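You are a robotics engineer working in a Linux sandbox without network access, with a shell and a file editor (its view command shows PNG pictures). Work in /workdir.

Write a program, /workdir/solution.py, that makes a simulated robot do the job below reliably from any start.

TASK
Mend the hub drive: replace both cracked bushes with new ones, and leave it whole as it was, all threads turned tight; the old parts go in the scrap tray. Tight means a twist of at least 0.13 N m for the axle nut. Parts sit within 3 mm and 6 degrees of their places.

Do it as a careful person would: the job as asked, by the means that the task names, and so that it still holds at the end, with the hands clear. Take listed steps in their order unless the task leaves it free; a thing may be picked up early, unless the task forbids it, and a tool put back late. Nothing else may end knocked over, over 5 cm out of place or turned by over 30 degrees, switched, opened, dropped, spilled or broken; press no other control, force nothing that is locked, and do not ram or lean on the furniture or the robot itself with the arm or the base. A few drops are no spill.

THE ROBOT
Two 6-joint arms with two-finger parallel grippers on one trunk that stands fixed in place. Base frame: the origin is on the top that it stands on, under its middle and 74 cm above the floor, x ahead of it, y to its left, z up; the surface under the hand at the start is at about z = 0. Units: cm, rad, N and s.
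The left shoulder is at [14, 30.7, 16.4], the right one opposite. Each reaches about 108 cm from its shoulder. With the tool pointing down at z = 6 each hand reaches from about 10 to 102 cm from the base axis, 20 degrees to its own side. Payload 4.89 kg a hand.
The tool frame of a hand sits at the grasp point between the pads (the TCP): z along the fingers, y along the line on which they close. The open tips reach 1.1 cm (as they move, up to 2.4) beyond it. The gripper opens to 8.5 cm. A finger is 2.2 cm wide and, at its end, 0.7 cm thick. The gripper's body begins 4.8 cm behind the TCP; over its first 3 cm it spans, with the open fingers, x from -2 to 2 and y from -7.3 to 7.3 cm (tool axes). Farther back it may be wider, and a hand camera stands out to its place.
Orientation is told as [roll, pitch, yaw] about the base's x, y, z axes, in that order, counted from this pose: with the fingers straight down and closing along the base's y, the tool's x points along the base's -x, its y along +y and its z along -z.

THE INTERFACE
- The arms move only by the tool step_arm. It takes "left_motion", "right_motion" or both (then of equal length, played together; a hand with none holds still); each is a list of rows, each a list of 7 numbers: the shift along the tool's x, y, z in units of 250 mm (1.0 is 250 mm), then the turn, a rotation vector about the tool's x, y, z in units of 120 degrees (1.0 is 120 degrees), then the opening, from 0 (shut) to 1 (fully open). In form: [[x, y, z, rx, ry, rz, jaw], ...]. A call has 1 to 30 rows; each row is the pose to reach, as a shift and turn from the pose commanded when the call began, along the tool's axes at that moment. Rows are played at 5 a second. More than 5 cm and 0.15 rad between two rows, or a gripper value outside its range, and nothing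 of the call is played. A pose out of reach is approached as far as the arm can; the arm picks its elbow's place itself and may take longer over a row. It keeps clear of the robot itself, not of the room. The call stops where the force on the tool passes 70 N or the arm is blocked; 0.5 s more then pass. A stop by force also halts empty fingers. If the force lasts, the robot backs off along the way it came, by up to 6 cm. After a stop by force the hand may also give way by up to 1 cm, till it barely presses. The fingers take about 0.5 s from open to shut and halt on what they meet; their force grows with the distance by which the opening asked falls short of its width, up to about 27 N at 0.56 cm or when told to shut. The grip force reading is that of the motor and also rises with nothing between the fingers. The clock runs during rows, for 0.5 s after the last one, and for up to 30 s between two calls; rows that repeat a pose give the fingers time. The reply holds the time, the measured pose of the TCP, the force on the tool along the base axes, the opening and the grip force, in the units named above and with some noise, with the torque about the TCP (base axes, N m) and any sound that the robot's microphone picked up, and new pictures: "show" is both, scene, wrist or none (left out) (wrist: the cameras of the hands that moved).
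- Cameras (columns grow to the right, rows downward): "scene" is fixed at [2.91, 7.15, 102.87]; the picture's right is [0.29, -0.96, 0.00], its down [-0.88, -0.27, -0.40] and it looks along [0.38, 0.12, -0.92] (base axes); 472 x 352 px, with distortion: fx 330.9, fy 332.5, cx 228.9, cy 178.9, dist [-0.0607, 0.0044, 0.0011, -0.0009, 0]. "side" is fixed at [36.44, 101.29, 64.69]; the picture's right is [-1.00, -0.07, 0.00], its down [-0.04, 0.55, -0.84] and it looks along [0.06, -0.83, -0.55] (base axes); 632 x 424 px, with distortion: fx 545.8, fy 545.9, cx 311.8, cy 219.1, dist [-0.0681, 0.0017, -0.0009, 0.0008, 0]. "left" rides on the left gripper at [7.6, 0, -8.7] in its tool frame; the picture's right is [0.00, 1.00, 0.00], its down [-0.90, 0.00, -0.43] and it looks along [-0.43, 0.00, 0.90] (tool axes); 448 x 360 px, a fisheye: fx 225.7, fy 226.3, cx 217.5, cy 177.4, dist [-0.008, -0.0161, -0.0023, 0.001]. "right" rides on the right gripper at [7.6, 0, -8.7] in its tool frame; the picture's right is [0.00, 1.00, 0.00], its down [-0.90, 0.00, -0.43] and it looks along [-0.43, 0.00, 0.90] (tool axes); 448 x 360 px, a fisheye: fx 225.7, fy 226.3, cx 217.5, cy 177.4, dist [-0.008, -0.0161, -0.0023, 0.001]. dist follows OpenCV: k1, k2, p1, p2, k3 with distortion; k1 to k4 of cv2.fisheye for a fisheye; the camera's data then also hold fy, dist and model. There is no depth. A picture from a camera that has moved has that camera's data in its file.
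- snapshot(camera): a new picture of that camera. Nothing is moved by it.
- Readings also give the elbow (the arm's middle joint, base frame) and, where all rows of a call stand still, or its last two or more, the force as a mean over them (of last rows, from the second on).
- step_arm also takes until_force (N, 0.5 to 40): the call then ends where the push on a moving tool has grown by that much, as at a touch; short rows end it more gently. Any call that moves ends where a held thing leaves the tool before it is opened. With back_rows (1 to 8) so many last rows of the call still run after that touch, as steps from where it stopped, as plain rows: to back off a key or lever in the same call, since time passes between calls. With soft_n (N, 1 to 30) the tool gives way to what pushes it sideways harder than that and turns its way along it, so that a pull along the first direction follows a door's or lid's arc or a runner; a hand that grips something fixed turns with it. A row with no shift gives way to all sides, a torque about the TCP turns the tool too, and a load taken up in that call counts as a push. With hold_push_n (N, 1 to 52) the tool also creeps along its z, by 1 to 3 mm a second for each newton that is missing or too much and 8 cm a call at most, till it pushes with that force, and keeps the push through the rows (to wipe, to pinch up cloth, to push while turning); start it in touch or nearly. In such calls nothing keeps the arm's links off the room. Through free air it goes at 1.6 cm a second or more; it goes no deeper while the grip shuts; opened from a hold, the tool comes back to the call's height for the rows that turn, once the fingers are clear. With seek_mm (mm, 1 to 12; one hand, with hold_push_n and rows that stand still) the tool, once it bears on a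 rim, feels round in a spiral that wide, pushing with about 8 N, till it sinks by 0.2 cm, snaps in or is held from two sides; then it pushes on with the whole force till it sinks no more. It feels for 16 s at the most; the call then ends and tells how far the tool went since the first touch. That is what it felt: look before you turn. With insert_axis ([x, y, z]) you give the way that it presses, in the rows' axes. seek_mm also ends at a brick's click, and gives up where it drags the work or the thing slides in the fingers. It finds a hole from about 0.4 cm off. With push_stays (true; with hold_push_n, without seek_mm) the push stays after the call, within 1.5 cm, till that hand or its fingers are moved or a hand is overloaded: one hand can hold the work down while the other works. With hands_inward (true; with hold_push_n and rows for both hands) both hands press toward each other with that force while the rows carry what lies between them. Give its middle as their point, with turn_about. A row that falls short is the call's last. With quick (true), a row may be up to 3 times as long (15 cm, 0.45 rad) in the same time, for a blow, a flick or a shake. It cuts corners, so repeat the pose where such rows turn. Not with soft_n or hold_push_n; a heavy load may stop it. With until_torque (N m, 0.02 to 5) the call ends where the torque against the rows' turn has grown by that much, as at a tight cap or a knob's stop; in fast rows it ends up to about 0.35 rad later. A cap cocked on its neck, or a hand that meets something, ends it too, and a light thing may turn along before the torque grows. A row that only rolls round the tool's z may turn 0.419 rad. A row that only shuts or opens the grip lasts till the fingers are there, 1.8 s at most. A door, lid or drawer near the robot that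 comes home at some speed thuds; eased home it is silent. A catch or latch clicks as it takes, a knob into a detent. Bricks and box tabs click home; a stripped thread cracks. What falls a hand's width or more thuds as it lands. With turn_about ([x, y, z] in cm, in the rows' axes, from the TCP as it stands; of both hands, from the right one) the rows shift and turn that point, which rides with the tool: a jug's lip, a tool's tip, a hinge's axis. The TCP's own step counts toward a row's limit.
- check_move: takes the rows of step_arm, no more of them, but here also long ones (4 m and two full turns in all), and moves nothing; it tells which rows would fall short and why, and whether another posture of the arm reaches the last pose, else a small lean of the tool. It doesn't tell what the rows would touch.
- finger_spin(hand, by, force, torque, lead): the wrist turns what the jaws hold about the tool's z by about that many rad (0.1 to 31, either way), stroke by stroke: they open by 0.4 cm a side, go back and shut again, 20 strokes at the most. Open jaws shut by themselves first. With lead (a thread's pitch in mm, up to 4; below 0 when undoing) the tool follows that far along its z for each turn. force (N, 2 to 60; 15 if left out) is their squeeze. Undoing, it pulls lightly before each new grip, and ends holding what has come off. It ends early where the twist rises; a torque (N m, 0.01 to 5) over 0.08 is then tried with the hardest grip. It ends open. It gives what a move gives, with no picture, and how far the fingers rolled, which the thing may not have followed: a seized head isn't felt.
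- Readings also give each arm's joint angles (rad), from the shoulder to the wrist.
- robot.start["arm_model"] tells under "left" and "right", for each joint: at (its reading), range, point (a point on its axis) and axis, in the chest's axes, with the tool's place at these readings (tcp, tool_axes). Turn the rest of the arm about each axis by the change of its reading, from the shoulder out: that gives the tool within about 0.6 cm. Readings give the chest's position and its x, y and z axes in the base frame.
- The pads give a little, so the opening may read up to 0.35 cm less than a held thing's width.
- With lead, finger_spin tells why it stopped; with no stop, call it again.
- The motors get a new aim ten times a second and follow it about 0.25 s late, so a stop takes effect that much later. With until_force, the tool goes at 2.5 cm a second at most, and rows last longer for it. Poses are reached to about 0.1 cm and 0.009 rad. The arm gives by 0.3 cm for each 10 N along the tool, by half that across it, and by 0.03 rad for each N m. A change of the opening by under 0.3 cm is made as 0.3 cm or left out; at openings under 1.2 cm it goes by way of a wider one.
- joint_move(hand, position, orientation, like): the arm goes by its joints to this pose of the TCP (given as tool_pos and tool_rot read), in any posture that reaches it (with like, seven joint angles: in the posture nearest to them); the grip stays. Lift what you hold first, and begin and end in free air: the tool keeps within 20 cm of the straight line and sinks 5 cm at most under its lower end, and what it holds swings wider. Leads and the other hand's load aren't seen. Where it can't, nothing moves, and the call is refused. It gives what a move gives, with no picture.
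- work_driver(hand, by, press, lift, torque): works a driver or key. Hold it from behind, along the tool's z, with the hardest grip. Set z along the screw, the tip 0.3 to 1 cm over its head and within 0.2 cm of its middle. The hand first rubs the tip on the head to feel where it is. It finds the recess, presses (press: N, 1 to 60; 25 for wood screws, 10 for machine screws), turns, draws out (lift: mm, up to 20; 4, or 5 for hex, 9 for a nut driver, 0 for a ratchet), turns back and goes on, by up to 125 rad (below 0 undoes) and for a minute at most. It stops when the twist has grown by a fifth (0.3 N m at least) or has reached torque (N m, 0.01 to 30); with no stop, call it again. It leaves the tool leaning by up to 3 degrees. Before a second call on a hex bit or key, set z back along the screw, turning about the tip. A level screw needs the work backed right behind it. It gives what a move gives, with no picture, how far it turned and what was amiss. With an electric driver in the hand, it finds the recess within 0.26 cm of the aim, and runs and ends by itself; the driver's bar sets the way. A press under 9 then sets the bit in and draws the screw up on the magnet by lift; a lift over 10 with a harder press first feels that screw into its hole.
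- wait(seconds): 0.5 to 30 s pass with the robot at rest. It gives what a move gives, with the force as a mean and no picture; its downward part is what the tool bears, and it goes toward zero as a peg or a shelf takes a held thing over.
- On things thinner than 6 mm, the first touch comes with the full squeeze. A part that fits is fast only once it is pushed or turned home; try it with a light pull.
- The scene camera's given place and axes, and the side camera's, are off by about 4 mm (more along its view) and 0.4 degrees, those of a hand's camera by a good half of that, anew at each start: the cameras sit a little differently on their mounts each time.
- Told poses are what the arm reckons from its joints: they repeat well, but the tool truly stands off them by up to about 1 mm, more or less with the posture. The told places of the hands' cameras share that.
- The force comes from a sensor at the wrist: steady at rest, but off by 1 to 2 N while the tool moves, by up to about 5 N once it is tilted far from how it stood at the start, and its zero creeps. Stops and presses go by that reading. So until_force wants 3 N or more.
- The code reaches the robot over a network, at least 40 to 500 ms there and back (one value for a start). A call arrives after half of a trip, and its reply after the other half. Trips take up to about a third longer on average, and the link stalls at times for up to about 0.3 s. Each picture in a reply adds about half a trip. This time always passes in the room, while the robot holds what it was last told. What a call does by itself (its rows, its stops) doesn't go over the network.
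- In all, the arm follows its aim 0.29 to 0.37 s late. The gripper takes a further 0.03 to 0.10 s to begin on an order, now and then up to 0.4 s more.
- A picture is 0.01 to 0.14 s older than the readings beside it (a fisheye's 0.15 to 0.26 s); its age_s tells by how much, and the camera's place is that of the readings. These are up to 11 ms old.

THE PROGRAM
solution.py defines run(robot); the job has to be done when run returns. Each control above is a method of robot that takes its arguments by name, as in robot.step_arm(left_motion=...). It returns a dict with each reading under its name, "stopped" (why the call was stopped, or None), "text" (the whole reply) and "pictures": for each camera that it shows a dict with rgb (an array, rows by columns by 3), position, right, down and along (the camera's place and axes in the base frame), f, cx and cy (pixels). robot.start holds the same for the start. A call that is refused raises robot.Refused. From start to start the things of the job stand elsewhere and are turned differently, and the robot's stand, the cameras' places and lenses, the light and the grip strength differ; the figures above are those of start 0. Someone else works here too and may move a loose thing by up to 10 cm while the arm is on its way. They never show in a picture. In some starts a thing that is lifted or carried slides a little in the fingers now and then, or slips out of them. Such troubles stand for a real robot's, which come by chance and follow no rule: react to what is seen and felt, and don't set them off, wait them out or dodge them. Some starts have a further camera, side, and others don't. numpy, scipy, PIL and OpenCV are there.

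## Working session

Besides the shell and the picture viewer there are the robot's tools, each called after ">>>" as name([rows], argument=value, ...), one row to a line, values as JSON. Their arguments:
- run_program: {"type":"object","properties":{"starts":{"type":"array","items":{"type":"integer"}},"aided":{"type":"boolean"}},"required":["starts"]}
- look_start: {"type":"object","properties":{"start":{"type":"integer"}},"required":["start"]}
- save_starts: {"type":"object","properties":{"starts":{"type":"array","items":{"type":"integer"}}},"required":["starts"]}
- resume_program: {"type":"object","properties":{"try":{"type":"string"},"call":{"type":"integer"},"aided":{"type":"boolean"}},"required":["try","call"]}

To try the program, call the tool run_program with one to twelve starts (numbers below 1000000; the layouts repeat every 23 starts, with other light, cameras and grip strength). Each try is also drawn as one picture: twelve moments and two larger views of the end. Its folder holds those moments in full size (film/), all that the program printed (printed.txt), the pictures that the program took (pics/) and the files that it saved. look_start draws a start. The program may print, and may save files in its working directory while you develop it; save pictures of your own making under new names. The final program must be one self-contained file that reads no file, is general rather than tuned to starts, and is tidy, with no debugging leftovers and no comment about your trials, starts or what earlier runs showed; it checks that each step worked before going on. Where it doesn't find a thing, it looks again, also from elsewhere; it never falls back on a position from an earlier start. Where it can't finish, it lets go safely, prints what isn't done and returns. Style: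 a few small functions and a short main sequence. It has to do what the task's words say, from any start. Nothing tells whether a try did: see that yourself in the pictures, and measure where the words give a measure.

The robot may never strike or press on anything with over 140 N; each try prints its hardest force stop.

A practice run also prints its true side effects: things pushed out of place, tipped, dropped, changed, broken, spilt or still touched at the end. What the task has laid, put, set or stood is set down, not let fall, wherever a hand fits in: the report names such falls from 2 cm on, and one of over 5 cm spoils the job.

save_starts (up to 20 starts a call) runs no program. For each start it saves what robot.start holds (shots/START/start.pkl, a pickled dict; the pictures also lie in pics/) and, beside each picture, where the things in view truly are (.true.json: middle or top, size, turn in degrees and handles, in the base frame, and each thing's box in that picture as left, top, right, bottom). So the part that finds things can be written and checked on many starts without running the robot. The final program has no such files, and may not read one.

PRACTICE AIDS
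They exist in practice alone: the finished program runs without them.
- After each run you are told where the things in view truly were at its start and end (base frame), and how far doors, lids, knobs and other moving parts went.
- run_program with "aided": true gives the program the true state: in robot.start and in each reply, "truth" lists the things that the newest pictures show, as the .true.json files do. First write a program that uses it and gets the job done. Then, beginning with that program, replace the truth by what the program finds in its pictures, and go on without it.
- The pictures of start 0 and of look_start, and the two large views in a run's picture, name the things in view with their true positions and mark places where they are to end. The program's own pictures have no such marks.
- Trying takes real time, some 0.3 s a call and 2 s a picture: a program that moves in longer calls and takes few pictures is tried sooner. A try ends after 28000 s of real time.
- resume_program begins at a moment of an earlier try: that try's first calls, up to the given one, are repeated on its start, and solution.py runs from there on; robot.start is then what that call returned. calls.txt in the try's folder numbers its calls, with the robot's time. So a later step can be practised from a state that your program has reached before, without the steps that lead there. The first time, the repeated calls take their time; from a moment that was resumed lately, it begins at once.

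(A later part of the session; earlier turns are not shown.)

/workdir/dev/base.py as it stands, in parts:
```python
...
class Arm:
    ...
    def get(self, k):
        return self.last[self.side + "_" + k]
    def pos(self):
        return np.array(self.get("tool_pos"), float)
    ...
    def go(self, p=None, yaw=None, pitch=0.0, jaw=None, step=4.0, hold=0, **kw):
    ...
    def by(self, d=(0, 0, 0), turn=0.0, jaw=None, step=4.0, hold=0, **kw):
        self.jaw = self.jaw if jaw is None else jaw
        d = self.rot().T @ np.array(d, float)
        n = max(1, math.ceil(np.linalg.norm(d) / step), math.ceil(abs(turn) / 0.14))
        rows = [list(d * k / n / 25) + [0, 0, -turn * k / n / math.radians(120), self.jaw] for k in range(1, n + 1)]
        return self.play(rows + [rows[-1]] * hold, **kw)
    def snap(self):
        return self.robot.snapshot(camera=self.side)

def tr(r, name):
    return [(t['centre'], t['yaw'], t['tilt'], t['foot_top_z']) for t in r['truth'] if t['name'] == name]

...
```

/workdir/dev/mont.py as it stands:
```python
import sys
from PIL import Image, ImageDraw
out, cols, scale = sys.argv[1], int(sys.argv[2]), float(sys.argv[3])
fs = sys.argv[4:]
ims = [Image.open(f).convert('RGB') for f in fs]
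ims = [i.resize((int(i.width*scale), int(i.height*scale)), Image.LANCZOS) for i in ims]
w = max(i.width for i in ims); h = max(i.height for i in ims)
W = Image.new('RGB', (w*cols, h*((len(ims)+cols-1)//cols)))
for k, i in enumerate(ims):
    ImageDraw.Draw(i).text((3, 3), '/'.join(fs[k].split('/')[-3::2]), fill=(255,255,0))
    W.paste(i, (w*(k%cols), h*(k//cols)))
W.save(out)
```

>>> resume_program(try="007_start0", call=78, aided=true)

```text
start 0: the program ran to its end; ended at 373 s after 27 calls; force stops 0; side effects: none; picture: runs/008_start0/film.png
truly, at the start (base frame, cm): new bush middle [30.5, 18.4, 1.2], turned -96.0 degrees; new bush middle [18.3, 2.8, 1.2], turned -157.0 degrees; chain sprocket middle [31.5, 8.0, 9.5], turned -90.0 degrees; axle spacer middle [31.5, 8.0, 11.9], turned -90.0 degrees; axle nut middle [31.5, 8.0, 13.2], turned -90.0 degrees; scrap top [30.7, 29.4, 0.4], turned -103.0 degrees; leaflet middle [58.8, 9.2, 13.3], turned -87.0 degrees
truly, at the end (base frame, cm): new bush middle [30.5, 18.4, 1.2], turned -96.0 degrees; new bush middle [18.3, 2.8, 1.2], turned -157.0 degrees; new bush middle [29.0, 10.5, 7.9], turned -90.0 degrees; new bush middle [29.0, 5.5, 7.9], turned -90.0 degrees; chain sprocket middle [32.9, -23.0, 1.8], turned -90.0 degrees; axle spacer middle [28.0, -12.1, 0.7], turned -90.0 degrees; cracked bush middle [34.0, 5.5, 7.9], turned -90.0 degrees; cracked bush middle [34.0, 10.5, 7.9], turned -90.0 degrees; scrap top [30.7, 29.4, 0.4], turned -103.0 degrees; leaflet middle [58.8, 9.2, 13.3], turned -87.0 degrees; scrap tray middle [30.7, 29.4, 1.8], turned -103.0 degrees; blue plug middle [39.4, -36.6, 0.7], turned -90.0 degrees
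right 336 [32.93, -23.04, 4.75] [0.004, 0.002, 0.0] F [0.1, 0.2, -2.4] None T [-0.1, 0.01, 0.02] gap 4.2 26.7 stopped in row 16 (right hand): the force on the tool changed by as much as was asked; the commanded pose now lies on the row's line, as far along as the tool got 
right 337 [32.93, -23.03, 4.75] [0.004, 0.002, 0.0] F [-0.5, 0.3, 0.2] [-0.27, 0.14, -0.23] T [-0.05, -0.05, 0.02] gap 5.95 0.0  
[([32.9, -23.0, 1.8], -90.0, 0, [0.0, 3.6])]
right 339 [33.03, -23.02, 10.03] [-0.007, 0.004, 0.0] F [0.9, -0.3, -0.1] [0.3, -0.27, 0.06] T [0.02, 0.15, 0.0] gap 5.95 0.0  
right 341 [32.99, -23.0, 19.96] [0.004, 0.0, 0.0] F [0.9, -0.1, -0.8] None T [-0.02, 0.15, -0.01] gap 5.95 0.2  
right 343 [31.57, 8.03, 17.99] [0.004, 0.0, 0.0] F [0.1, -0.3, 0.4] [0.2, 0.84, 0.5] T [0.02, 0.02, 0.01] gap 8.53 0.0  
right 345 [35.96, 7.9, 14.02] [-0.005, -0.004, 0.0] F [-0.1, 0.0, -0.6] [0.43, 0.25, -0.66] T [-0.03, 0.01, 0.02] gap 8.53 0.0  
right 346 [36.03, 8.02, 17.96] [0.003, 0.0, 0.0] F [0.5, 0.5, 0.6] None T [-0.07, 0.09, 0.0] gap 8.53 0.0  
right 349 [31.52, 12.49, 17.02] [-0.002, 0.004, 1.573] F [0.3, 0.1, 0.6] None T [-0.03, 0.05, 0.01] gap 8.53 0.0  
right 351 [31.49, 12.54, 14.05] [0.002, -0.001, 1.566] F [-0.1, 0.4, 0.8] [0.17, 0.4, 0.37] T [-0.08, 0.01, 0.01] gap 8.53 0.0  
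right 352 [31.5, 7.97, 17.94] [0.002, -0.003, 1.566] F [0.7, 0.0, 0.0] None T [-0.03, 0.12, 0.01] gap 8.53 0.1  
right 355 [27.0, 7.99, 17.06] [0.004, 0.0, 3.141] F [0.7, 0.1, 0.2] None T [-0.02, 0.12, 0.02] gap 8.53 0.0  
right 357 [27.02, 8.03, 13.96] [0.004, 0.0, 3.14] F [0.5, -0.4, 0.5] [0.53, 0.07, 0.02] T [0.06, 0.09, 0.02] gap 8.53 0.2  
right 358 [26.96, 7.98, 17.96] [-0.005, -0.002, 3.14] F [-0.5, -0.2, 0.1] None T [0.02, -0.04, -0.01] gap 8.53 0.0  
right 362 [29.27, 5.74, 18.03] [-0.002, -0.005, 0.789] F [-0.1, 0.5, -0.4] None T [-0.09, 0.0, 0.01] gap 8.53 0.1  
right 366 [31.45, 3.51, 18.04] [-0.003, 0.0, -1.576] F [0.3, 0.2, 0.3] None T [-0.04, 0.07, 0.01] gap 8.53 0.1  
right 368 [31.51, 3.44, 13.95] [-0.004, 0.0, -1.565] F [0.0, -0.4, 0.1] [0.35, 0.15, -0.02] T [0.04, 0.01, 0.01] gap 8.53 0.1  
right 370 [31.47, 3.51, 18.0] [0.007, 0.003, -1.574] F [0.3, 0.3, -0.1] None T [-0.07, 0.07, -0.01] gap 8.53 0.1  
right 372 [34.0, 5.5, 17.02] [-0.007, 0.0, -0.78] F [-0.3, -0.2, 0.6] None T [0.01, -0.03, 0.02] gap 3.8 0.1  
right 373 [34.05, 5.54, 12.0] [0.003, -0.004, -0.789] F [0.4, 0.6, 0.8] [0.5, 0.65, 0.19] T [-0.1, 0.08, 0.01] gap 3.8 0.0
```

```bash
cd /workdir; cut -c1-230 runs/008_start0/printed.txt | head -5; python3 dev/mont.py m1.png 3 1.4 $(ls runs/008_start0/pics/*right.png | tail -6)
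```

```text
right 336 [32.93, -23.04, 4.75] [0.004, 0.002, 0.0] F [0.1, 0.2, -2.4] None T [-0.1, 0.01, 0.02] gap 4.2 26.7 stopped in row 16 (right hand): the force on the tool changed by as much as was asked; the commanded pose now lies on th
right 337 [32.93, -23.03, 4.75] [0.004, 0.002, 0.0] F [-0.5, 0.3, 0.2] [-0.27, 0.14, -0.23] T [-0.05, -0.05, 0.02] gap 5.95 0.0  
[([32.9, -23.0, 1.8], -90.0, 0, [0.0, 3.6])]
right 339 [33.03, -23.02, 10.03] [-0.007, 0.004, 0.0] F [0.9, -0.3, -0.1] [0.3, -0.27, 0.06] T [0.02, 0.15, 0.0] gap 5.95 0.0  
right 341 [32.99, -23.0, 19.96] [0.004, 0.0, 0.0] F [0.9, -0.1, -0.8] None T [-0.02, 0.15, -0.01] gap 5.95 0.2  
```

View /workdir/m1.png

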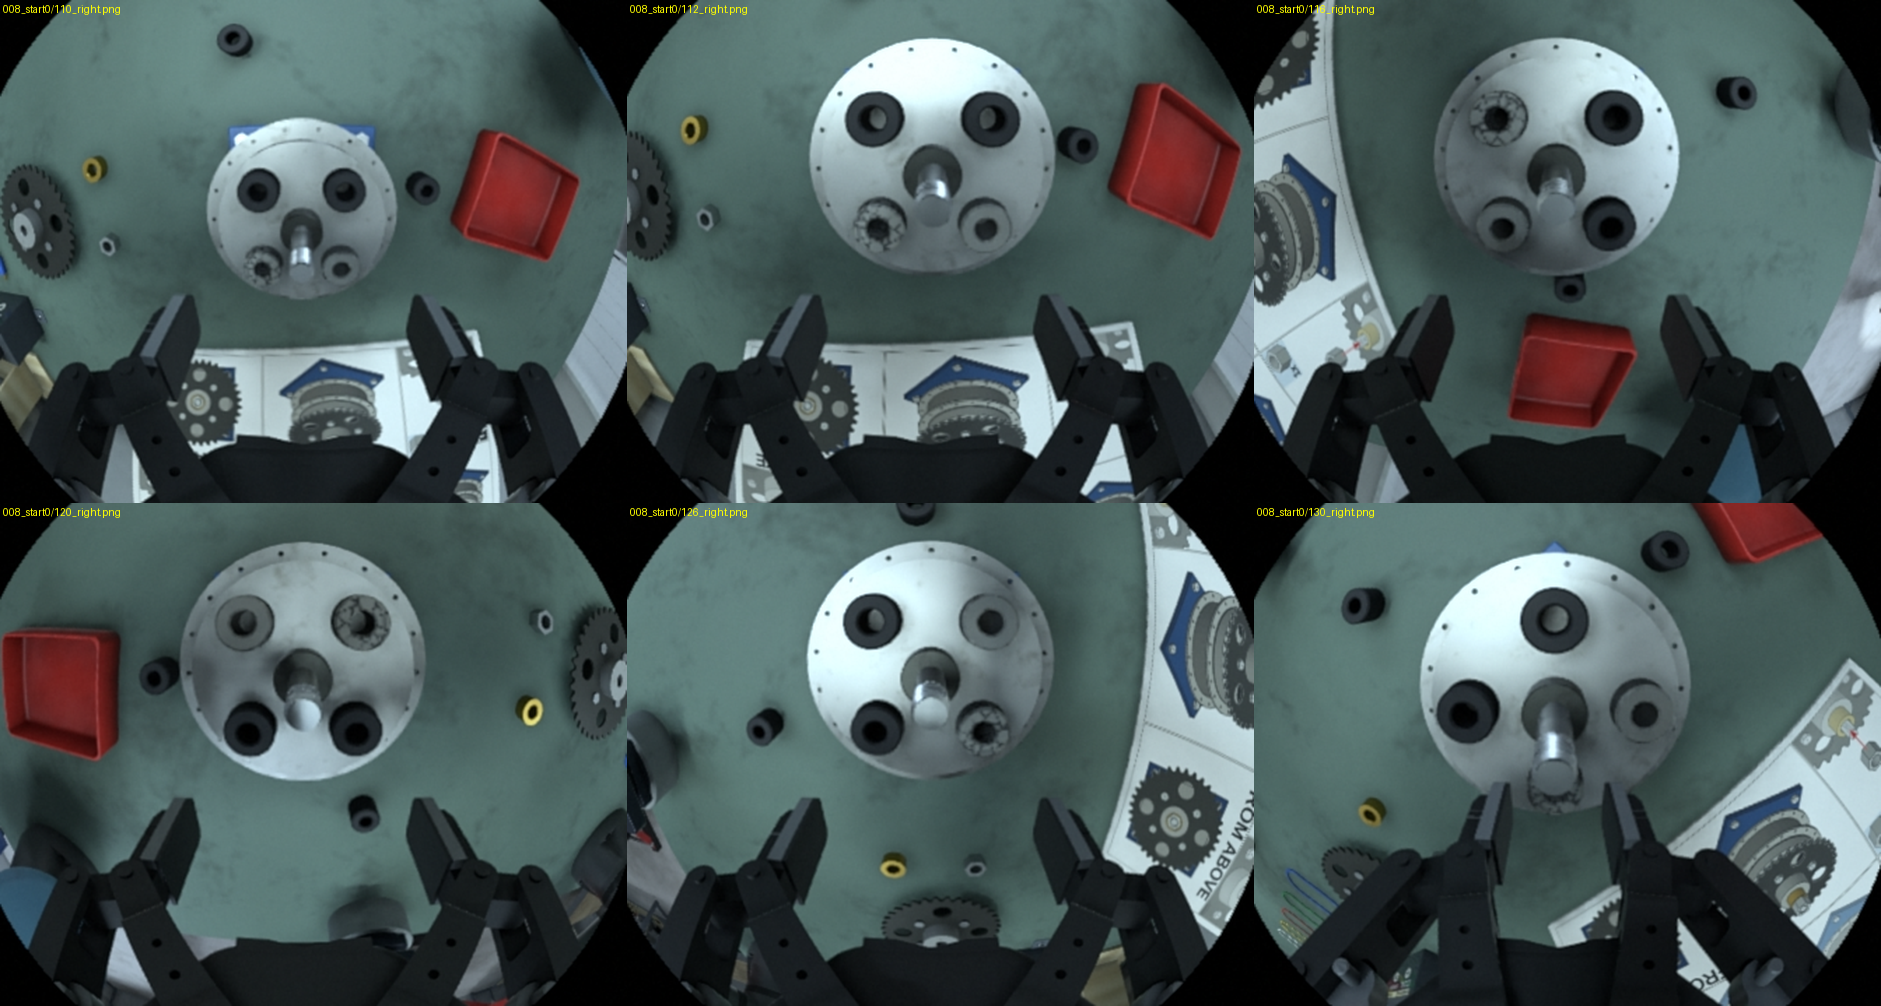

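```bash
cd /workdir; tail -2 runs/008_start0/calls.txt; cat dev/base.py > solution.py; cat >> solution.py <<'EOF'

def run(robot):
    R = Arm(robot, 'right')
    R.go([34, 5.5, 18], -0.785)
    R.go([31.5, 8, 17], 0, jaw=0, hold=1)
    R.by([0, 0, -1.5], step=0.1, until_force=3)
    R.by([0, 0, 1.5])
    R.go([35.8, 8, 17], 0)
    R.go([35.8, 8, 12.2], 0, hold=1)
    R.by([0, 0, -2.5], step=0.1, until_force=3)
    hubtop = R.pos()[2] - 2.4
    print('hubtop', hubtop)
    R.go([35.8, 8, 17], 0, jaw=0.45)
    b = np.array([31.5+2.475, 8-2.475]); yaw = 2.356
    R.go([*b, 17], yaw)
    R.go([*b, 13], yaw, hold=1); R.snap()
    R.go([*b, hubtop + 2.4 + 0.2], yaw, hold=1)
    R.by(jaw=0); R.snap()
    for k in range(8):
        R.by([0, 0, 0.2], step=0.1, hold=2)
    R.go([*b, 14], yaw, hold=1); print(tr(R.snap(), 'cracked bush'))
    R.go([*b, 18], yaw)
    R.go([30.7, 26.5, 18], 1.57)
    R.go([30.7, 26.5, 6], 1.57, hold=1); R.snap()
    R.by([0, 0, -3.5], step=0.1, until_force=3)
    R.by(jaw=0.42); print(tr(R.snap(), 'cracked bush'))
    R.go([30.7, 26.5, 18], 1.57)
    R.go([18.3, 2.8, 18], 1.57)
    R.go([18.3, 2.8, 3.9], 1.57, hold=1)
    R.by(jaw=0); R.snap()
    R.go([18.3, 2.8, 18], 1.57)
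    R.go([*b, 18], yaw)
    R.go([*b, 13], yaw, hold=1); print(tr(R.snap(), 'new bush'))
    R.go([*b, hubtop + 4.1], yaw, hold=1); R.snap()
    for k in range(10):
        R.by([0, 0, -0.2], step=0.1, hold=2)
        if R.get('wrist_force')[2] > 25: break
    print(tr(R.snap(), 'new bush'))
EOF
```

```text
104 373.1 s step_arm
105 373.2 s snapshot
```

>>> resume_program(try="008_start0", call=104, aided=true)

```text
start 0: the program crashed; ended at 416 s after 29 calls; force stops 0; side effects: rh old0 is still touched; picture: runs/009_start0/film.png
truly, at the start (base frame, cm): new bush middle [30.5, 18.4, 1.2], turned -96.0 degrees; new bush middle [18.3, 2.8, 1.2], turned -157.0 degrees; chain sprocket middle [31.5, 8.0, 9.5], turned -90.0 degrees; axle spacer middle [31.5, 8.0, 11.9], turned -90.0 degrees; axle nut middle [31.5, 8.0, 13.2], turned -90.0 degrees; scrap top [30.7, 29.4, 0.4], turned -103.0 degrees; leaflet middle [58.8, 9.2, 13.3], turned -87.0 degrees
truly, at the end (base frame, cm): new bush middle [30.5, 18.4, 1.2], turned -96.0 degrees; new bush middle [18.3, 2.8, 1.2], turned -157.0 degrees; new bush middle [29.0, 10.5, 7.9], turned -90.0 degrees; new bush middle [29.0, 5.5, 7.9], turned -90.0 degrees; chain sprocket middle [32.9, -23.0, 1.8], turned -90.0 degrees; axle spacer middle [28.0, -12.1, 0.7], turned -90.0 degrees; axle nut middle [36.0, -12.0, 0.7], turned -90.0 degrees; cracked bush middle [30.7, 26.4, 3.4], turned -135.0 degrees; cracked bush middle [34.0, 10.6, 8.0], turned -89.0 degrees; scrap top [30.7, 29.4, 0.4], turned -103.0 degrees; scrap tray middle [30.7, 29.4, 1.8], turned -103.0 degrees; leaflet middle [58.8, 9.2, 13.3], turned -87.0 degrees
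ght 400 [33.95, 5.48, 10.88] [-0.004, -0.007, 2.356] F [1.0, 0.7, -3.7] [1.03, 0.41, -3.68] T [-0.07, 0.14, 0.02] gap 2.15 26.7  
right 402 [33.96, 5.47, 11.08] [-0.004, -0.007, 2.356] F [0.1, -0.1, -2.6] [0.22, -0.11, -2.68] T [-0.01, 0.05, 0.01] gap 2.15 26.7  
right 403 [34.02, 5.48, 11.32] [-0.004, -0.007, 2.356] F [0.7, 0.0, -1.4] [0.25, -0.26, -1.87] T [0.02, -0.01, 0.0] gap 2.15 27.0  
right 405 [33.99, 5.49, 11.51] [-0.004, -0.007, 2.356] F [-0.3, -0.1, -1.4] [-0.45, -0.28, -1.5] T [0.02, -0.03, 0.0] gap 2.15 26.6  
right 406 [34.01, 5.46, 11.76] [-0.004, -0.007, 2.356] F [-0.4, -0.1, -0.6] [-0.54, -0.06, -0.47] T [0.0, -0.04, 0.0] gap 2.15 27.4  
right 408 [33.98, 5.46, 11.95] [-0.004, -0.007, 2.356] F [-0.1, 0.0, -0.2] [-0.04, -0.08, -0.12] T [0.0, 0.03, 0.01] gap 2.15 27.0  
right 409 [33.96, 5.48, 12.14] [-0.004, -0.007, 2.356] F [0.2, -0.2, -0.5] [0.26, 0.01, -0.38] T [0.03, 0.07, 0.0] gap 2.15 26.7  
right 411 [34.0, 5.54, 14.03] [0.0, 0.002, 2.356] F [0.0, -0.2, -1.0] None T [0.02, 0.02, 0.0] gap 2.15 26.6  
[([34.1, 5.5, 11.5], -90.0, 2, [10.2, 12.7]), ([34.0, 10.6, 8.0], -89.0, 6, [6.7, 9.4])]
right 412 [33.99, 5.54, 17.99] [0.0, 0.0, 2.356] F [0.0, 0.0, -0.6] None T [-0.03, 0.02, 0.01] gap 2.15 26.9  
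right 414 [30.65, 26.51, 17.94] [-0.002, 0.0, 1.571] F [-0.3, 0.1, -0.1] None T [-0.01, -0.04, 0.01] gap 2.15 26.6  
right 415 [30.71, 26.47, 6.0] [-0.002, -0.002, 1.572] F [0.9, 0.6, 0.4] None T [-0.08, 0.15, 0.03] gap 2.15 26.5  
Traceback (most recent call last):
  File "solution.py", line 87, in run
    R.by([0, 0, -3.5], step=0.1, until_force=3)
    ~~~~^^^^^^^^^^^^^^^^^^^^^^^^^^^^^^^^^^^^^^^
  File "solution.py", line 54, in by
    return self.play(rows + [rows[-1]] * hold, **kw)
           ~~~~~~~~~^^^^^^^^^^^^^^^^^^^^^^^^^^^^^^^^
  File "solution.py", line 30, in play
    self.last = self.robot.step_arm(**{self.side + "_motion": [[float(v) for v in r] for r in rows]}, **kw)
                ~~~~~~~~~~~~~~~~~~~^^^^^^^^^^^^^^^^^^^^^^^^^^^^^^^^^^^^^^^^^^^^^^^^^^^^^^^^^^^^^^^^^^^^^^^^
Refused: the rows must be a list of 1 to 30 entries
```

```bash
cd /workdir; cut -c1-200 runs/009_start0/printed.txt; python3 dev/mont.py m1.png 4 1.0 $(ls runs/009_start0/pics/*right.png | tail -9)
```

```text
right 374 [33.98, 5.53, 18.02] [-0.005, 0.0, -0.78] F [0.5, 0.8, -0.2] None T [-0.12, 0.09, 0.01] gap 3.8 0.1  
right 376 [31.55, 7.99, 16.97] [0.005, 0.002, -0.004] F [0.1, 0.5, 0.0] None T [-0.07, 0.02, 0.02] gap 0.0 20.5  
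right 379 [31.53, 7.99, 16.2] [0.005, 0.002, -0.005] F [0.2, 0.2, 1.1] None T [-0.02, 0.03, 0.03] gap 0.0 20.8 stopped in row 10 (right hand): the force on the tool changed by as much as was asked; th
right 380 [31.54, 7.99, 17.68] [0.005, 0.002, -0.005] F [0.7, 0.1, 0.0] None T [-0.04, 0.12, 0.01] gap 0.0 20.5  
right 381 [35.82, 7.96, 17.01] [-0.004, 0.0, 0.003] F [0.0, 0.3, 0.2] None T [-0.07, 0.01, 0.01] gap 0.0 20.9  
right 383 [35.78, 8.04, 12.21] [0.003, 0.002, -0.005] F [0.3, 0.0, 0.3] None T [-0.02, 0.06, 0.03] gap 0.0 20.9  
right 387 [35.79, 8.05, 10.38] [0.003, 0.002, -0.005] F [0.5, 0.7, 1.0] None T [-0.09, 0.07, 0.02] gap 0.0 20.5 stopped in row 20 (right hand): the force on the tool changed by as much as was asked; t
hubtop 7.98
right 389 [35.8, 8.02, 17.1] [0.0, -0.004, 0.003] F [0.4, 0.2, -0.7] None T [-0.05, 0.08, -0.01] gap 3.8 0.1  
right 393 [33.97, 5.48, 16.95] [0.0, 0.002, 2.358] F [-0.1, 0.6, -0.4] None T [-0.09, 0.02, 0.01] gap 3.8 0.0  
right 394 [33.93, 5.57, 12.97] [0.002, 0.002, 2.356] F [0.0, 0.2, 0.5] None T [-0.03, 0.02, 0.03] gap 3.8 0.1  
right 395 [33.98, 5.46, 10.58] [-0.004, -0.007, 2.356] F [0.3, -0.1, -0.4] None T [0.01, 0.06, 0.03] gap 3.8 0.0  
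right 396 [33.99, 5.47, 10.59] [-0.004, -0.007, 2.356] F [1.1, 0.1, 0.0] [0.69, -0.03, -0.06] T [0.08, 0.07, 0.03] gap 2.15 26.7  
right 398 [33.97, 5.45, 10.65] [-0.004, -0.007, 2.356] F [0.0, -0.2, -3.5] [0.52, -0.04, -3.77] T [-0.01, 0.06, 0.02] gap 2.15 26.5  
right 400 [33.95, 5.48, 10.88] [-0.004, -0.007, 2.356] F [1.0, 0.7, -3.7] [1.03, 0.41, -3.68] T [-0.07, 0.14, 0.02] gap 2.15 26.7  
right 402 [33.96, 5.47, 11.08] [-0.004, -0.007, 2.356] F [0.1, -0.1, -2.6] [0.22, -0.11, -2.68] T [-0.01, 0.05, 0.01] gap 2.15 26.7  
right 403 [34.02, 5.48, 11.32] [-0.004, -0.007, 2.356] F [0.7, 0.0, -1.4] [0.25, -0.26, -1.87] T [0.02, -0.01, 0.0] gap 2.15 27.0  
right 405 [33.99, 5.49, 11.51] [-0.004, -0.007, 2.356] F [-0.3, -0.1, -1.4] [-0.45, -0.28, -1.5] T [0.02, -0.03, 0.0] gap 2.15 26.6  
right 406 [34.01, 5.46, 11.76] [-0.004, -0.007, 2.356] F [-0.4, -0.1, -0.6] [-0.54, -0.06, -0.47] T [0.0, -0.04, 0.0] gap 2.15 27.4  
right 408 [33.98, 5.46, 11.95] [-0.004, -0.007, 2.356] F [-0.1, 0.0, -0.2] [-0.04, -0.08, -0.12] T [0.0, 0.03, 0.01] gap 2.15 27.0  
right 409 [33.96, 5.48, 12.14] [-0.004, -0.007, 2.356] F [0.2, -0.2, -0.5] [0.26, 0.01, -0.38] T [0.03, 0.07, 0.0] gap 2.15 26.7  
right 411 [34.0, 5.54, 14.03] [0.0, 0.002, 2.356] F [0.0, -0.2, -1.0] None T [0.02, 0.02, 0.0] gap 2.15 26.6  
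[([34.1, 5.5, 11.5], -90.0, 2, [10.2, 12.7]), ([34.0, 10.6, 8.0], -89.0, 6, [6.7, 9.4])]
right 412 [33.99, 5.54, 17.99] [0.0, 0.0, 2.356] F [0.0, 0.0, -0.6] None T [-0.03, 0.02, 0.01] gap 2.15 26.9  
right 414 [30.65, 26.51, 17.94] [-0.002, 0.0, 1.571] F [-0.3, 0.1, -0.1] None T [-0.01, -0.04, 0.01] gap 2.15 26.6  
right 415 [30.71, 26.47, 6.0] [-0.002, -0.002, 1.572] F [0.9, 0.6, 0.4] None T [-0.08, 0.15, 0.03] gap 2.15 26.5  
Traceback (most recent call last):
  File "solution.py", line 87, in run
    R.by([0, 0, -3.5], step=0.1, until_force=3)
    ~~~~^^^^^^^^^^^^^^^^^^^^^^^^^^^^^^^^^^^^^^^
  File "solution.py", line 54, in by
    return self.play(rows + [rows[-1]] * hold, **kw)
           ~~~~~~~~~^^^^^^^^^^^^^^^^^^^^^^^^^^^^^^^^
  File "solution.py", line 30, in play
    self.last = self.robot.step_arm(**{self.side + "_motion": [[float(v) for v in r] for r in rows]}, **kw)
                ~~~~~~~~~~~~~~~~~~~^^^^^^^^^^^^^^^^^^^^^^^^^^^^^^^^^^^^^^^^^^^^^^^^^^^^^^^^^^^^^^^^^^^^^^^^
Refused: the rows must be a list of 1 to 30 entries
```

View /workdir/m1.png

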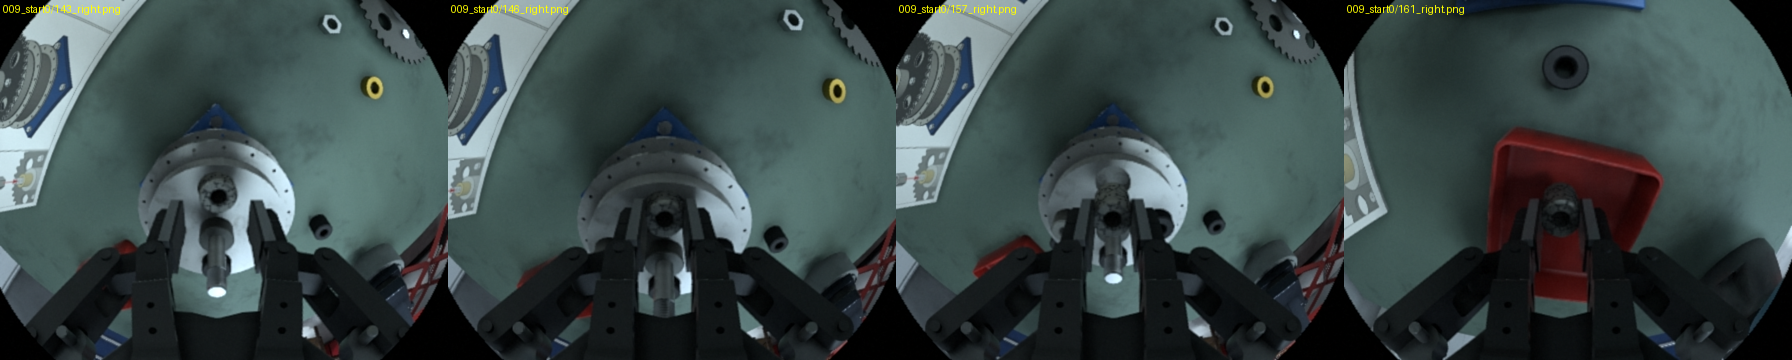

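```bash
cd /workdir; tail -2 runs/009_start0/calls.txt; cat dev/base.py > solution.py; cat >> solution.py <<'EOF'

def run(robot):
    R = Arm(robot, 'right')
    hubtop = 8.0
    b = np.array([31.5+2.475, 8-2.475]); yaw = 2.356
    R.by([0, 0, -3.5], step=0.2, until_force=3)
    R.by(jaw=0.42); print(tr(R.snap(), 'cracked bush'))
    R.go([30.7, 26.5, 18], 1.57)
    R.go([18.3, 2.8, 18], 1.57)
    R.go([18.3, 2.8, 4.0], 1.57, hold=1)
    R.by(jaw=0); R.snap()
    R.go([18.3, 2.8, 18], 1.57)
    R.go([*b, 18], yaw)
    R.go([*b, 14], yaw, hold=1); print(tr(R.snap(), 'new bush'))
    R.go([*b, hubtop + 4.2], yaw, hold=1); R.snap()
    for k in range(10):
        R.by([0, 0, -0.2], step=0.1, hold=2)
        if R.get('wrist_force')[2] > 20: break
    print(tr(R.snap(), 'new bush'))
    R.by(jaw=0.42); print(tr(R.snap(), 'new bush'))
    R.go([*b, 14], yaw, hold=1); R.snap()
EOF
```

```text
131 415.3 s step_arm
132 415.4 s snapshot
```

>>> resume_program(try="009_start0", call=131, aided=true)

```text
start 0: the program ran to its end; ended at 453 s after 29 calls; force stops 0; side effects: none; picture: runs/010_start0/film.png
truly, at the start (base frame, cm): new bush middle [30.5, 18.4, 1.2], turned -96.0 degrees; new bush middle [18.3, 2.8, 1.2], turned -157.0 degrees; chain sprocket middle [31.5, 8.0, 9.5], turned -90.0 degrees; axle spacer middle [31.5, 8.0, 11.9], turned -90.0 degrees; axle nut middle [31.5, 8.0, 13.2], turned -90.0 degrees; scrap top [30.7, 29.4, 0.4], turned -103.0 degrees; leaflet middle [58.8, 9.2, 13.3], turned -87.0 degrees
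truly, at the end (base frame, cm): new bush middle [30.5, 18.4, 1.2], turned -96.0 degrees; new bush middle [34.2, 5.3, 8.7], turned -120.0 degrees; new bush middle [29.0, 10.5, 7.9], turned -90.0 degrees; new bush middle [29.0, 5.5, 7.9], turned -90.0 degrees; chain sprocket middle [32.9, -23.0, 1.8], turned -90.0 degrees; axle spacer middle [28.0, -12.1, 0.7], turned -90.0 degrees; axle nut middle [36.0, -12.0, 0.7], turned -90.0 degrees; cracked bush middle [30.8, 26.4, 1.6], turned -135.0 degrees; cracked bush middle [34.0, 10.6, 8.0], turned -89.0 degrees; scrap top [30.7, 29.4, 0.4], turned -103.0 degrees; leaflet middle [58.8, 9.2, 13.3], turned -87.0 degrees; scrap tray middle [30.7, 29.4, 1.8], turned -103.0 degrees; blue plug middle [39.4, -36.6, 0.7], turned -90.0 degrees
002, 0.0, 1.566] F [-0.3, -0.5, -0.4] None T [0.05, -0.02, 0.01] gap 2.2 26.7  
right 430 [33.98, 5.66, 18.04] [-0.002, 0.002, 2.356] F [0.3, 0.6, 0.4] None T [-0.11, 0.06, 0.0] gap 2.2 27.2  
right 432 [33.91, 5.44, 13.99] [-0.002, 0.002, 2.356] F [0.7, 0.5, 0.2] None T [-0.1, 0.11, 0.02] gap 2.2 26.7  
[([30.5, 18.4, 1.2], -96.0, 0, [0.0, 2.4]), ([33.9, 5.5, 11.1], -113.0, 0, [9.9, 12.3]), ([29.0, 10.5, 7.9], -90.0, 0, [6.7, 9.1]), ([29.0, 5.5, 7.9], -90.0, 0, [6.7, 9.1])]
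right 433 [34.01, 5.59, 12.22] [0.006, -0.002, 2.356] F [0.0, 0.2, 0.6] None T [-0.04, 0.02, 0.02] gap 2.2 26.8  
right 435 [33.99, 5.57, 12.07] [0.006, -0.002, 2.356] F [0.5, 0.0, 1.4] [0.14, -0.05, 1.14] T [-0.03, 0.08, 0.03] gap 2.2 26.5  
right 436 [34.0, 5.57, 12.06] [0.006, -0.003, 2.356] F [-0.4, -0.9, 5.0] [-0.27, -0.95, 5.15] T [-0.03, 0.05, 0.03] gap 2.2 27.5  
right 438 [34.05, 5.53, 12.0] [0.006, -0.002, 2.356] F [0.1, -3.1, 8.5] [0.2, -3.2, 8.61] T [-0.16, 0.08, 0.05] gap 2.2 27.0  
right 440 [34.1, 5.44, 11.93] [0.004, -0.002, 2.358] F [2.4, -5.6, 11.0] [1.85, -5.79, 11.12] T [-0.23, 0.06, 0.04] gap 2.2 26.8  
right 441 [34.08, 5.42, 11.69] [0.006, 0.0, 2.358] F [2.0, -8.8, 12.5] [2.03, -8.84, 12.43] T [-0.31, 0.07, 0.07] gap 2.15 26.9  
right 443 [34.18, 5.36, 11.5] [0.005, 0.001, 2.358] F [2.9, -10.2, 12.5] [2.92, -9.11, 12.27] T [-0.35, 0.02, 0.08] gap 2.15 26.6  
right 444 [34.19, 5.32, 11.34] [0.005, 0.003, 2.358] F [4.0, -11.4, 13.3] [3.9, -11.35, 13.12] T [-0.36, 0.04, 0.08] gap 2.15 26.6  
right 446 [34.25, 5.29, 11.14] [0.005, 0.003, 2.358] F [4.6, -11.9, 13.1] [4.57, -11.82, 13.35] T [-0.29, 0.02, 0.08] gap 2.15 26.9  
right 448 [34.26, 5.28, 11.05] [0.003, 0.007, 2.356] F [6.7, -12.9, 15.0] [6.94, -13.15, 14.9] T [-0.28, -0.03, 0.06] gap 2.15 26.4  
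right 449 [34.26, 5.26, 10.95] [0.003, 0.007, 2.356] F [6.3, -13.4, 17.7] [6.31, -13.47, 17.57] T [-0.36, -0.03, 0.05] gap 2.15 26.7  
[([30.5, 18.4, 1.2], -96.0, 0, [0.0, 2.4]), ([34.2, 5.3, 8.6], -120.0, 31, [6.7, 10.4]), ([29.0, 10.5, 7.9], -90.0, 0, [6.7, 9.1]), ([29.0, 5.5, 7.9], -90.0, 0, [6.7, 9.1])]
right 451 [34.26, 5.25, 10.95] [0.003, 0.007, 2.356] F [0.4, 0.2, -0.1] [0.43, 0.27, -0.01] T [-0.05, 0.07, 0.02] gap 3.6 0.2  
[([30.5, 18.4, 1.2], -96.0, 0, [0.0, 2.4]), ([34.2, 5.3, 8.7], -120.0, 30, [6.9, 10.5]), ([29.0, 10.5, 7.9], -90.0, 0, [6.7, 9.1]), ([29.0, 5.5, 7.9], -90.0, 0, [6.7, 9.1])]
right 452 [33.75, 5.86, 13.22] [0.004, -0.012, 2.356] F [0.7, 0.3, -0.1] None T [-0.05, 0.12, 0.01] gap 3.6 0.1
```

```bash
cd /workdir; cut -c1-250 runs/010_start0/printed.txt; python3 dev/mont.py m1.png 4 1.0 $(ls runs/010_start0/pics/*right.png | tail -7)
```

```text
right 418 [30.76, 26.46, 4.16] [0.004, 0.002, 1.566] F [0.5, 0.7, 0.5] None T [-0.1, 0.06, 0.03] gap 2.15 26.8 stopped in row 12 (right hand): the force on the tool changed by as much as was asked; the commanded pose now lies on the row's line, as fa
right 419 [30.76, 26.46, 4.15] [0.004, 0.002, 1.566] F [0.7, 0.3, 0.1] [0.53, 0.3, 0.14] T [-0.06, 0.12, 0.03] gap 3.6 0.1  
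[([30.8, 26.4, 1.6], -135.0, 0, [0.4, 2.8]), ([34.0, 10.6, 8.0], -89.0, 6, [6.7, 9.4])]
right 421 [30.65, 26.47, 18.04] [0.002, -0.003, 1.574] F [0.4, 0.0, 0.4] None T [-0.01, 0.08, -0.01] gap 3.6 0.0  
right 423 [18.28, 2.85, 17.98] [-0.002, -0.002, 1.565] F [0.2, 0.8, -0.2] None T [-0.12, 0.07, 0.01] gap 3.6 0.1  
right 425 [18.29, 2.73, 4.03] [0.002, 0.007, 1.576] F [-0.6, -0.3, 0.2] None T [0.02, -0.07, 0.02] gap 3.6 0.1  
right 426 [18.29, 2.74, 4.07] [0.002, 0.007, 1.574] F [-0.6, -0.6, 1.3] [-0.61, -0.58, 0.92] T [0.07, -0.05, 0.02] gap 2.2 26.5  
right 428 [18.25, 2.73, 17.95] [-0.002, 0.0, 1.566] F [-0.3, -0.5, -0.4] None T [0.05, -0.02, 0.01] gap 2.2 26.7  
right 430 [33.98, 5.66, 18.04] [-0.002, 0.002, 2.356] F [0.3, 0.6, 0.4] None T [-0.11, 0.06, 0.0] gap 2.2 27.2  
right 432 [33.91, 5.44, 13.99] [-0.002, 0.002, 2.356] F [0.7, 0.5, 0.2] None T [-0.1, 0.11, 0.02] gap 2.2 26.7  
[([30.5, 18.4, 1.2], -96.0, 0, [0.0, 2.4]), ([33.9, 5.5, 11.1], -113.0, 0, [9.9, 12.3]), ([29.0, 10.5, 7.9], -90.0, 0, [6.7, 9.1]), ([29.0, 5.5, 7.9], -90.0, 0, [6.7, 9.1])]
right 433 [34.01, 5.59, 12.22] [0.006, -0.002, 2.356] F [0.0, 0.2, 0.6] None T [-0.04, 0.02, 0.02] gap 2.2 26.8  
right 435 [33.99, 5.57, 12.07] [0.006, -0.002, 2.356] F [0.5, 0.0, 1.4] [0.14, -0.05, 1.14] T [-0.03, 0.08, 0.03] gap 2.2 26.5  
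right 436 [34.0, 5.57, 12.06] [0.006, -0.003, 2.356] F [-0.4, -0.9, 5.0] [-0.27, -0.95, 5.15] T [-0.03, 0.05, 0.03] gap 2.2 27.5  
right 438 [34.05, 5.53, 12.0] [0.006, -0.002, 2.356] F [0.1, -3.1, 8.5] [0.2, -3.2, 8.61] T [-0.16, 0.08, 0.05] gap 2.2 27.0  
right 440 [34.1, 5.44, 11.93] [0.004, -0.002, 2.358] F [2.4, -5.6, 11.0] [1.85, -5.79, 11.12] T [-0.23, 0.06, 0.04] gap 2.2 26.8  
right 441 [34.08, 5.42, 11.69] [0.006, 0.0, 2.358] F [2.0, -8.8, 12.5] [2.03, -8.84, 12.43] T [-0.31, 0.07, 0.07] gap 2.15 26.9  
right 443 [34.18, 5.36, 11.5] [0.005, 0.001, 2.358] F [2.9, -10.2, 12.5] [2.92, -9.11, 12.27] T [-0.35, 0.02, 0.08] gap 2.15 26.6  
right 444 [34.19, 5.32, 11.34] [0.005, 0.003, 2.358] F [4.0, -11.4, 13.3] [3.9, -11.35, 13.12] T [-0.36, 0.04, 0.08] gap 2.15 26.6  
right 446 [34.25, 5.29, 11.14] [0.005, 0.003, 2.358] F [4.6, -11.9, 13.1] [4.57, -11.82, 13.35] T [-0.29, 0.02, 0.08] gap 2.15 26.9  
right 448 [34.26, 5.28, 11.05] [0.003, 0.007, 2.356] F [6.7, -12.9, 15.0] [6.94, -13.15, 14.9] T [-0.28, -0.03, 0.06] gap 2.15 26.4  
right 449 [34.26, 5.26, 10.95] [0.003, 0.007, 2.356] F [6.3, -13.4, 17.7] [6.31, -13.47, 17.57] T [-0.36, -0.03, 0.05] gap 2.15 26.7  
[([30.5, 18.4, 1.2], -96.0, 0, [0.0, 2.4]), ([34.2, 5.3, 8.6], -120.0, 31, [6.7, 10.4]), ([29.0, 10.5, 7.9], -90.0, 0, [6.7, 9.1]), ([29.0, 5.5, 7.9], -90.0, 0, [6.7, 9.1])]
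right 451 [34.26, 5.25, 10.95] [0.003, 0.007, 2.356] F [0.4, 0.2, -0.1] [0.43, 0.27, -0.01] T [-0.05, 0.07, 0.02] gap 3.6 0.2  
[([30.5, 18.4, 1.2], -96.0, 0, [0.0, 2.4]), ([34.2, 5.3, 8.7], -120.0, 30, [6.9, 10.5]), ([29.0, 10.5, 7.9], -90.0, 0, [6.7, 9.1]), ([29.0, 5.5, 7.9], -90.0, 0, [6.7, 9.1])]
right 452 [33.75, 5.86, 13.22] [0.004, -0.012, 2.356] F [0.7, 0.3, -0.1] None T [-0.05, 0.12, 0.01] gap 3.6 0.1  
```

View /workdir/m1.png

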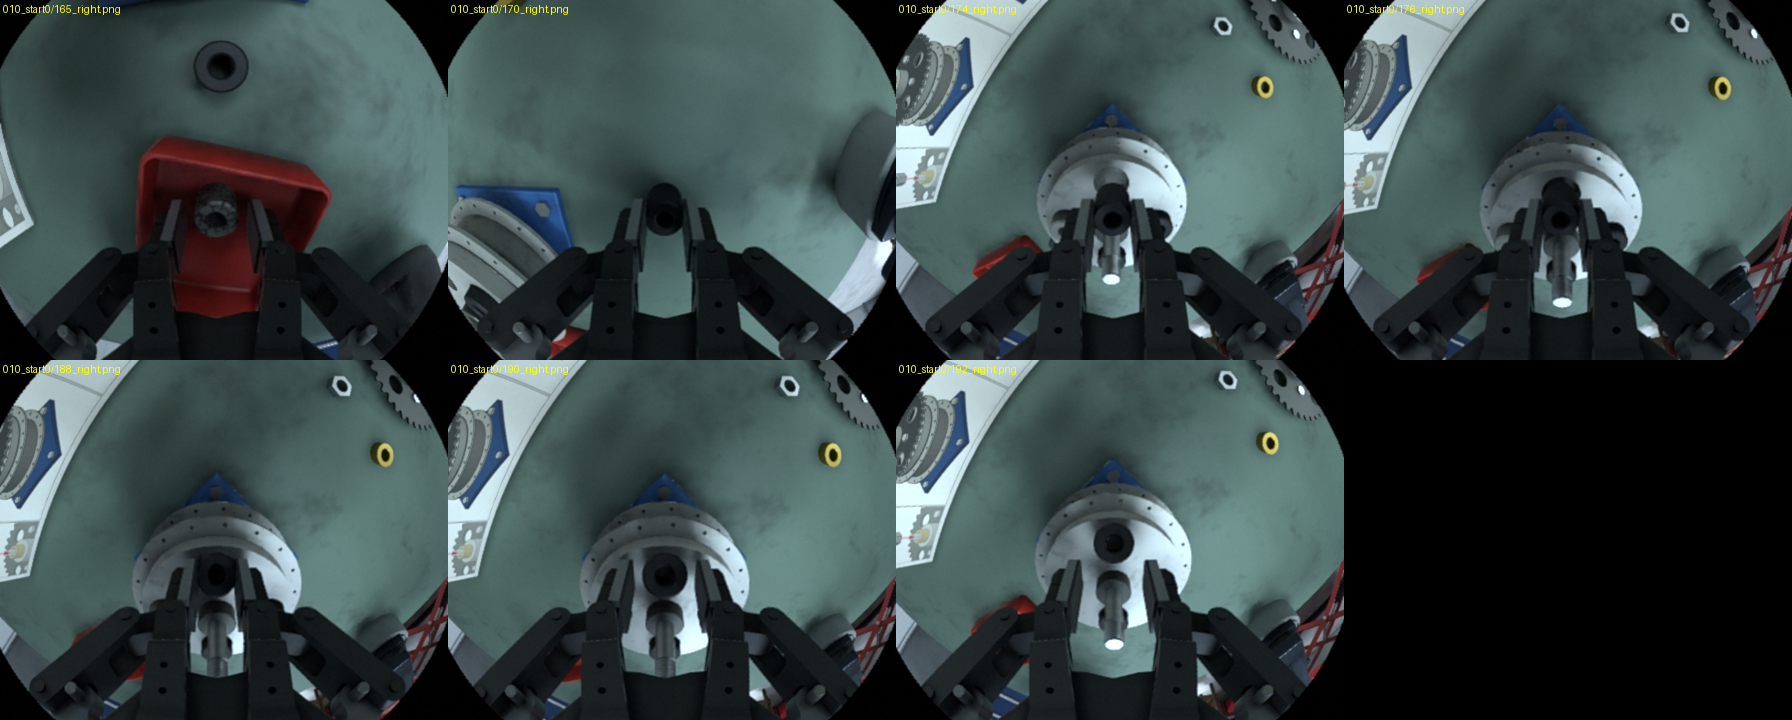

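```bash
cd /workdir; sed -n '132,150p' runs/010_start0/calls.txt | tr '\n' ';'; cat > dev/base.py <<'EOF'
import math
import numpy as np
import cv2
from scipy.spatial.transform import Rotation as Rot

DOWN = np.diag([-1.0, 1.0, -1.0])

def frame(yaw=0.0, pitch=0.0, roll=0.0):
    return Rot.from_euler("xyz", [roll, pitch, yaw]).as_matrix() @ DOWN

def wrap(a):
    return (a + math.pi) % (2 * math.pi) - math.pi

class Arm:
    def __init__(self, robot, side):
        self.robot, self.side = robot, side
        self.last = robot.start
        self.jaw = min(1.0, robot.start[side + "_finger_gap"] / 8.5) if robot.start[side + "_grip_force"] < 5 else 0.0
        self.quiet = False
        self.sync()
    def get(self, k):
        return self.last[self.side + "_" + k]
    def pos(self):
        return np.array(self.get("tool_pos"), float)
    def ang(self):
        q = self.get("joint angles")
        guess = q[0] - q[6] if self.side == "right" else q[6] - q[0]
        r, p, y = self.get("tool_rot")
        return np.array([guess + wrap(y - guess), p, r])
    def sync(self):
        self.p, self.a = self.pos(), self.ang()
    def log(self):
        if not self.quiet:
            print(self.side, round(self.last['time_s']), self.get('tool_pos'), self.get('tool_rot'), 'F', self.last.get(self.side+'_mean force') or self.get('wrist_force'), 'T', self.get('ft_torque'), 'gap', self.get('finger_gap'), self.get('grip_force'), (self.last['stopped'] or '')[:150], self.last.get('sound', ''))
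    def go(self, p=None, yaw=None, pitch=0.0, roll=0.0, jaw=None, step=4.0, hold=0, **kw):
        p0, a0 = self.p, self.a
        p = p0 if p is None else np.array(p, float)
        a = a0 if yaw is None else np.array([yaw, pitch, roll])
        self.jaw = self.jaw if jaw is None else jaw
        n = max(1, math.ceil(np.linalg.norm(p - p0) / step - 1e-6), math.ceil(np.linalg.norm(a - a0) / 0.14))
        if n + hold > 30 or abs(a - a0)[0] > 3:
            self.go((p0 + p) / 2, *((a0 + a) / 2), jaw, step, **kw)
            if self.last['stopped']: return self.last
            return self.go(p, *a, jaw, step, hold, **kw)
        R0 = frame(*a0)
        rows = [list(R0.T @ (p - p0) * s / 25) + list(Rot.from_matrix(R0.T @ frame(*(a0 + s * (a - a0)))).as_rotvec() / math.radians(120)) + [self.jaw] for s in np.arange(1, n + 1) / n]
        rows += [rows[-1]] * hold
        self.last = self.robot.step_arm(**{self.side + "_motion": [[float(v) for v in r] for r in rows]}, **kw)
        self.p, self.a = p, a
        if self.last['stopped'] or 'hold_push_n' in kw:
            d = p - p0
            if np.linalg.norm(d) > 1e-6 and 'hold_push_n' not in kw:
                s = (self.pos() - p0) @ d / (d @ d)
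                self.p, self.a = p0 + s * d, a0 + s * (a - a0)
            else:
                self.sync()
        self.log()
        return self.last
    def by(self, d=(0, 0, 0), **kw):
        return self.go(self.p + np.array(d, float), **kw)
    def fine(self, p, yaw, tol=0.02, n=4):
        p = np.array(p, float)
        self.go(p, yaw)
        for k in range(n):
            e = p - self.pos()
            if np.linalg.norm(e[:2]) < tol: break
            self.go(self.p + e)
    def snap(self):
        return self.robot.snapshot(camera=self.side)

def tr(r, name):
    return [(t['centre'], t['yaw'], t['tilt'], t['foot_top_z']) for t in r['truth'] if t['name'] == name]

def brief(r, side='right'):
    return ' | '.join(l for l in r['text'].split('\n') if not l.startswith(('left' if side == 'right' else 'right', 'chest', side + '_elbow')))
EOF
cat dev/base.py > solution.py; cat >> solution.py <<'EOF'

def run(robot):
    R = Arm(robot, 'right')
    b = np.array([31.5+2.475, 8-2.475]); yaw = 2.356
    for d in [(0,0),(0,-.05),(0,-.1),(0,-.15),(0,-.2),(0,.05),(.05,-.05),(.1,-.05),(.15,-.05),(-.05,-.05),(-.1,-.05),(-.15,-.05)]:
        print('offset', d)
        R.quiet = d != (0, 0) and d != (0, -.05)
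        R.fine([*(b + d), 12.25], yaw)
        R.quiet = False
        R.log()
        R.by([0, 0, -0.8], step=0.06, until_force=3)
        R.quiet = True
        R.go([*R.p[:2], 12.3])
    print(tr(R.snap(), 'new bush'))
EOF
```

```text
132 418.3 s step_arm;133 419.4 s step_arm;134 419.6 s snapshot;135 421.2 s step_arm;136 423.4 s step_arm;137 425.2 s step_arm;138 426.4 s step_arm;139 426.5 s snapshot;140 428.1 s step_arm;141 430.1 s step_arm;142 431.5 s step_arm;143 431.6 s snapshot;144 432.9 s step_arm;145 433.0 s snapshot;146 434.7 s step_arm;147 436.2 s step_arm;148 437.9 s step_arm;149 439.7 s step_arm;150 441.2 s step_arm;
```

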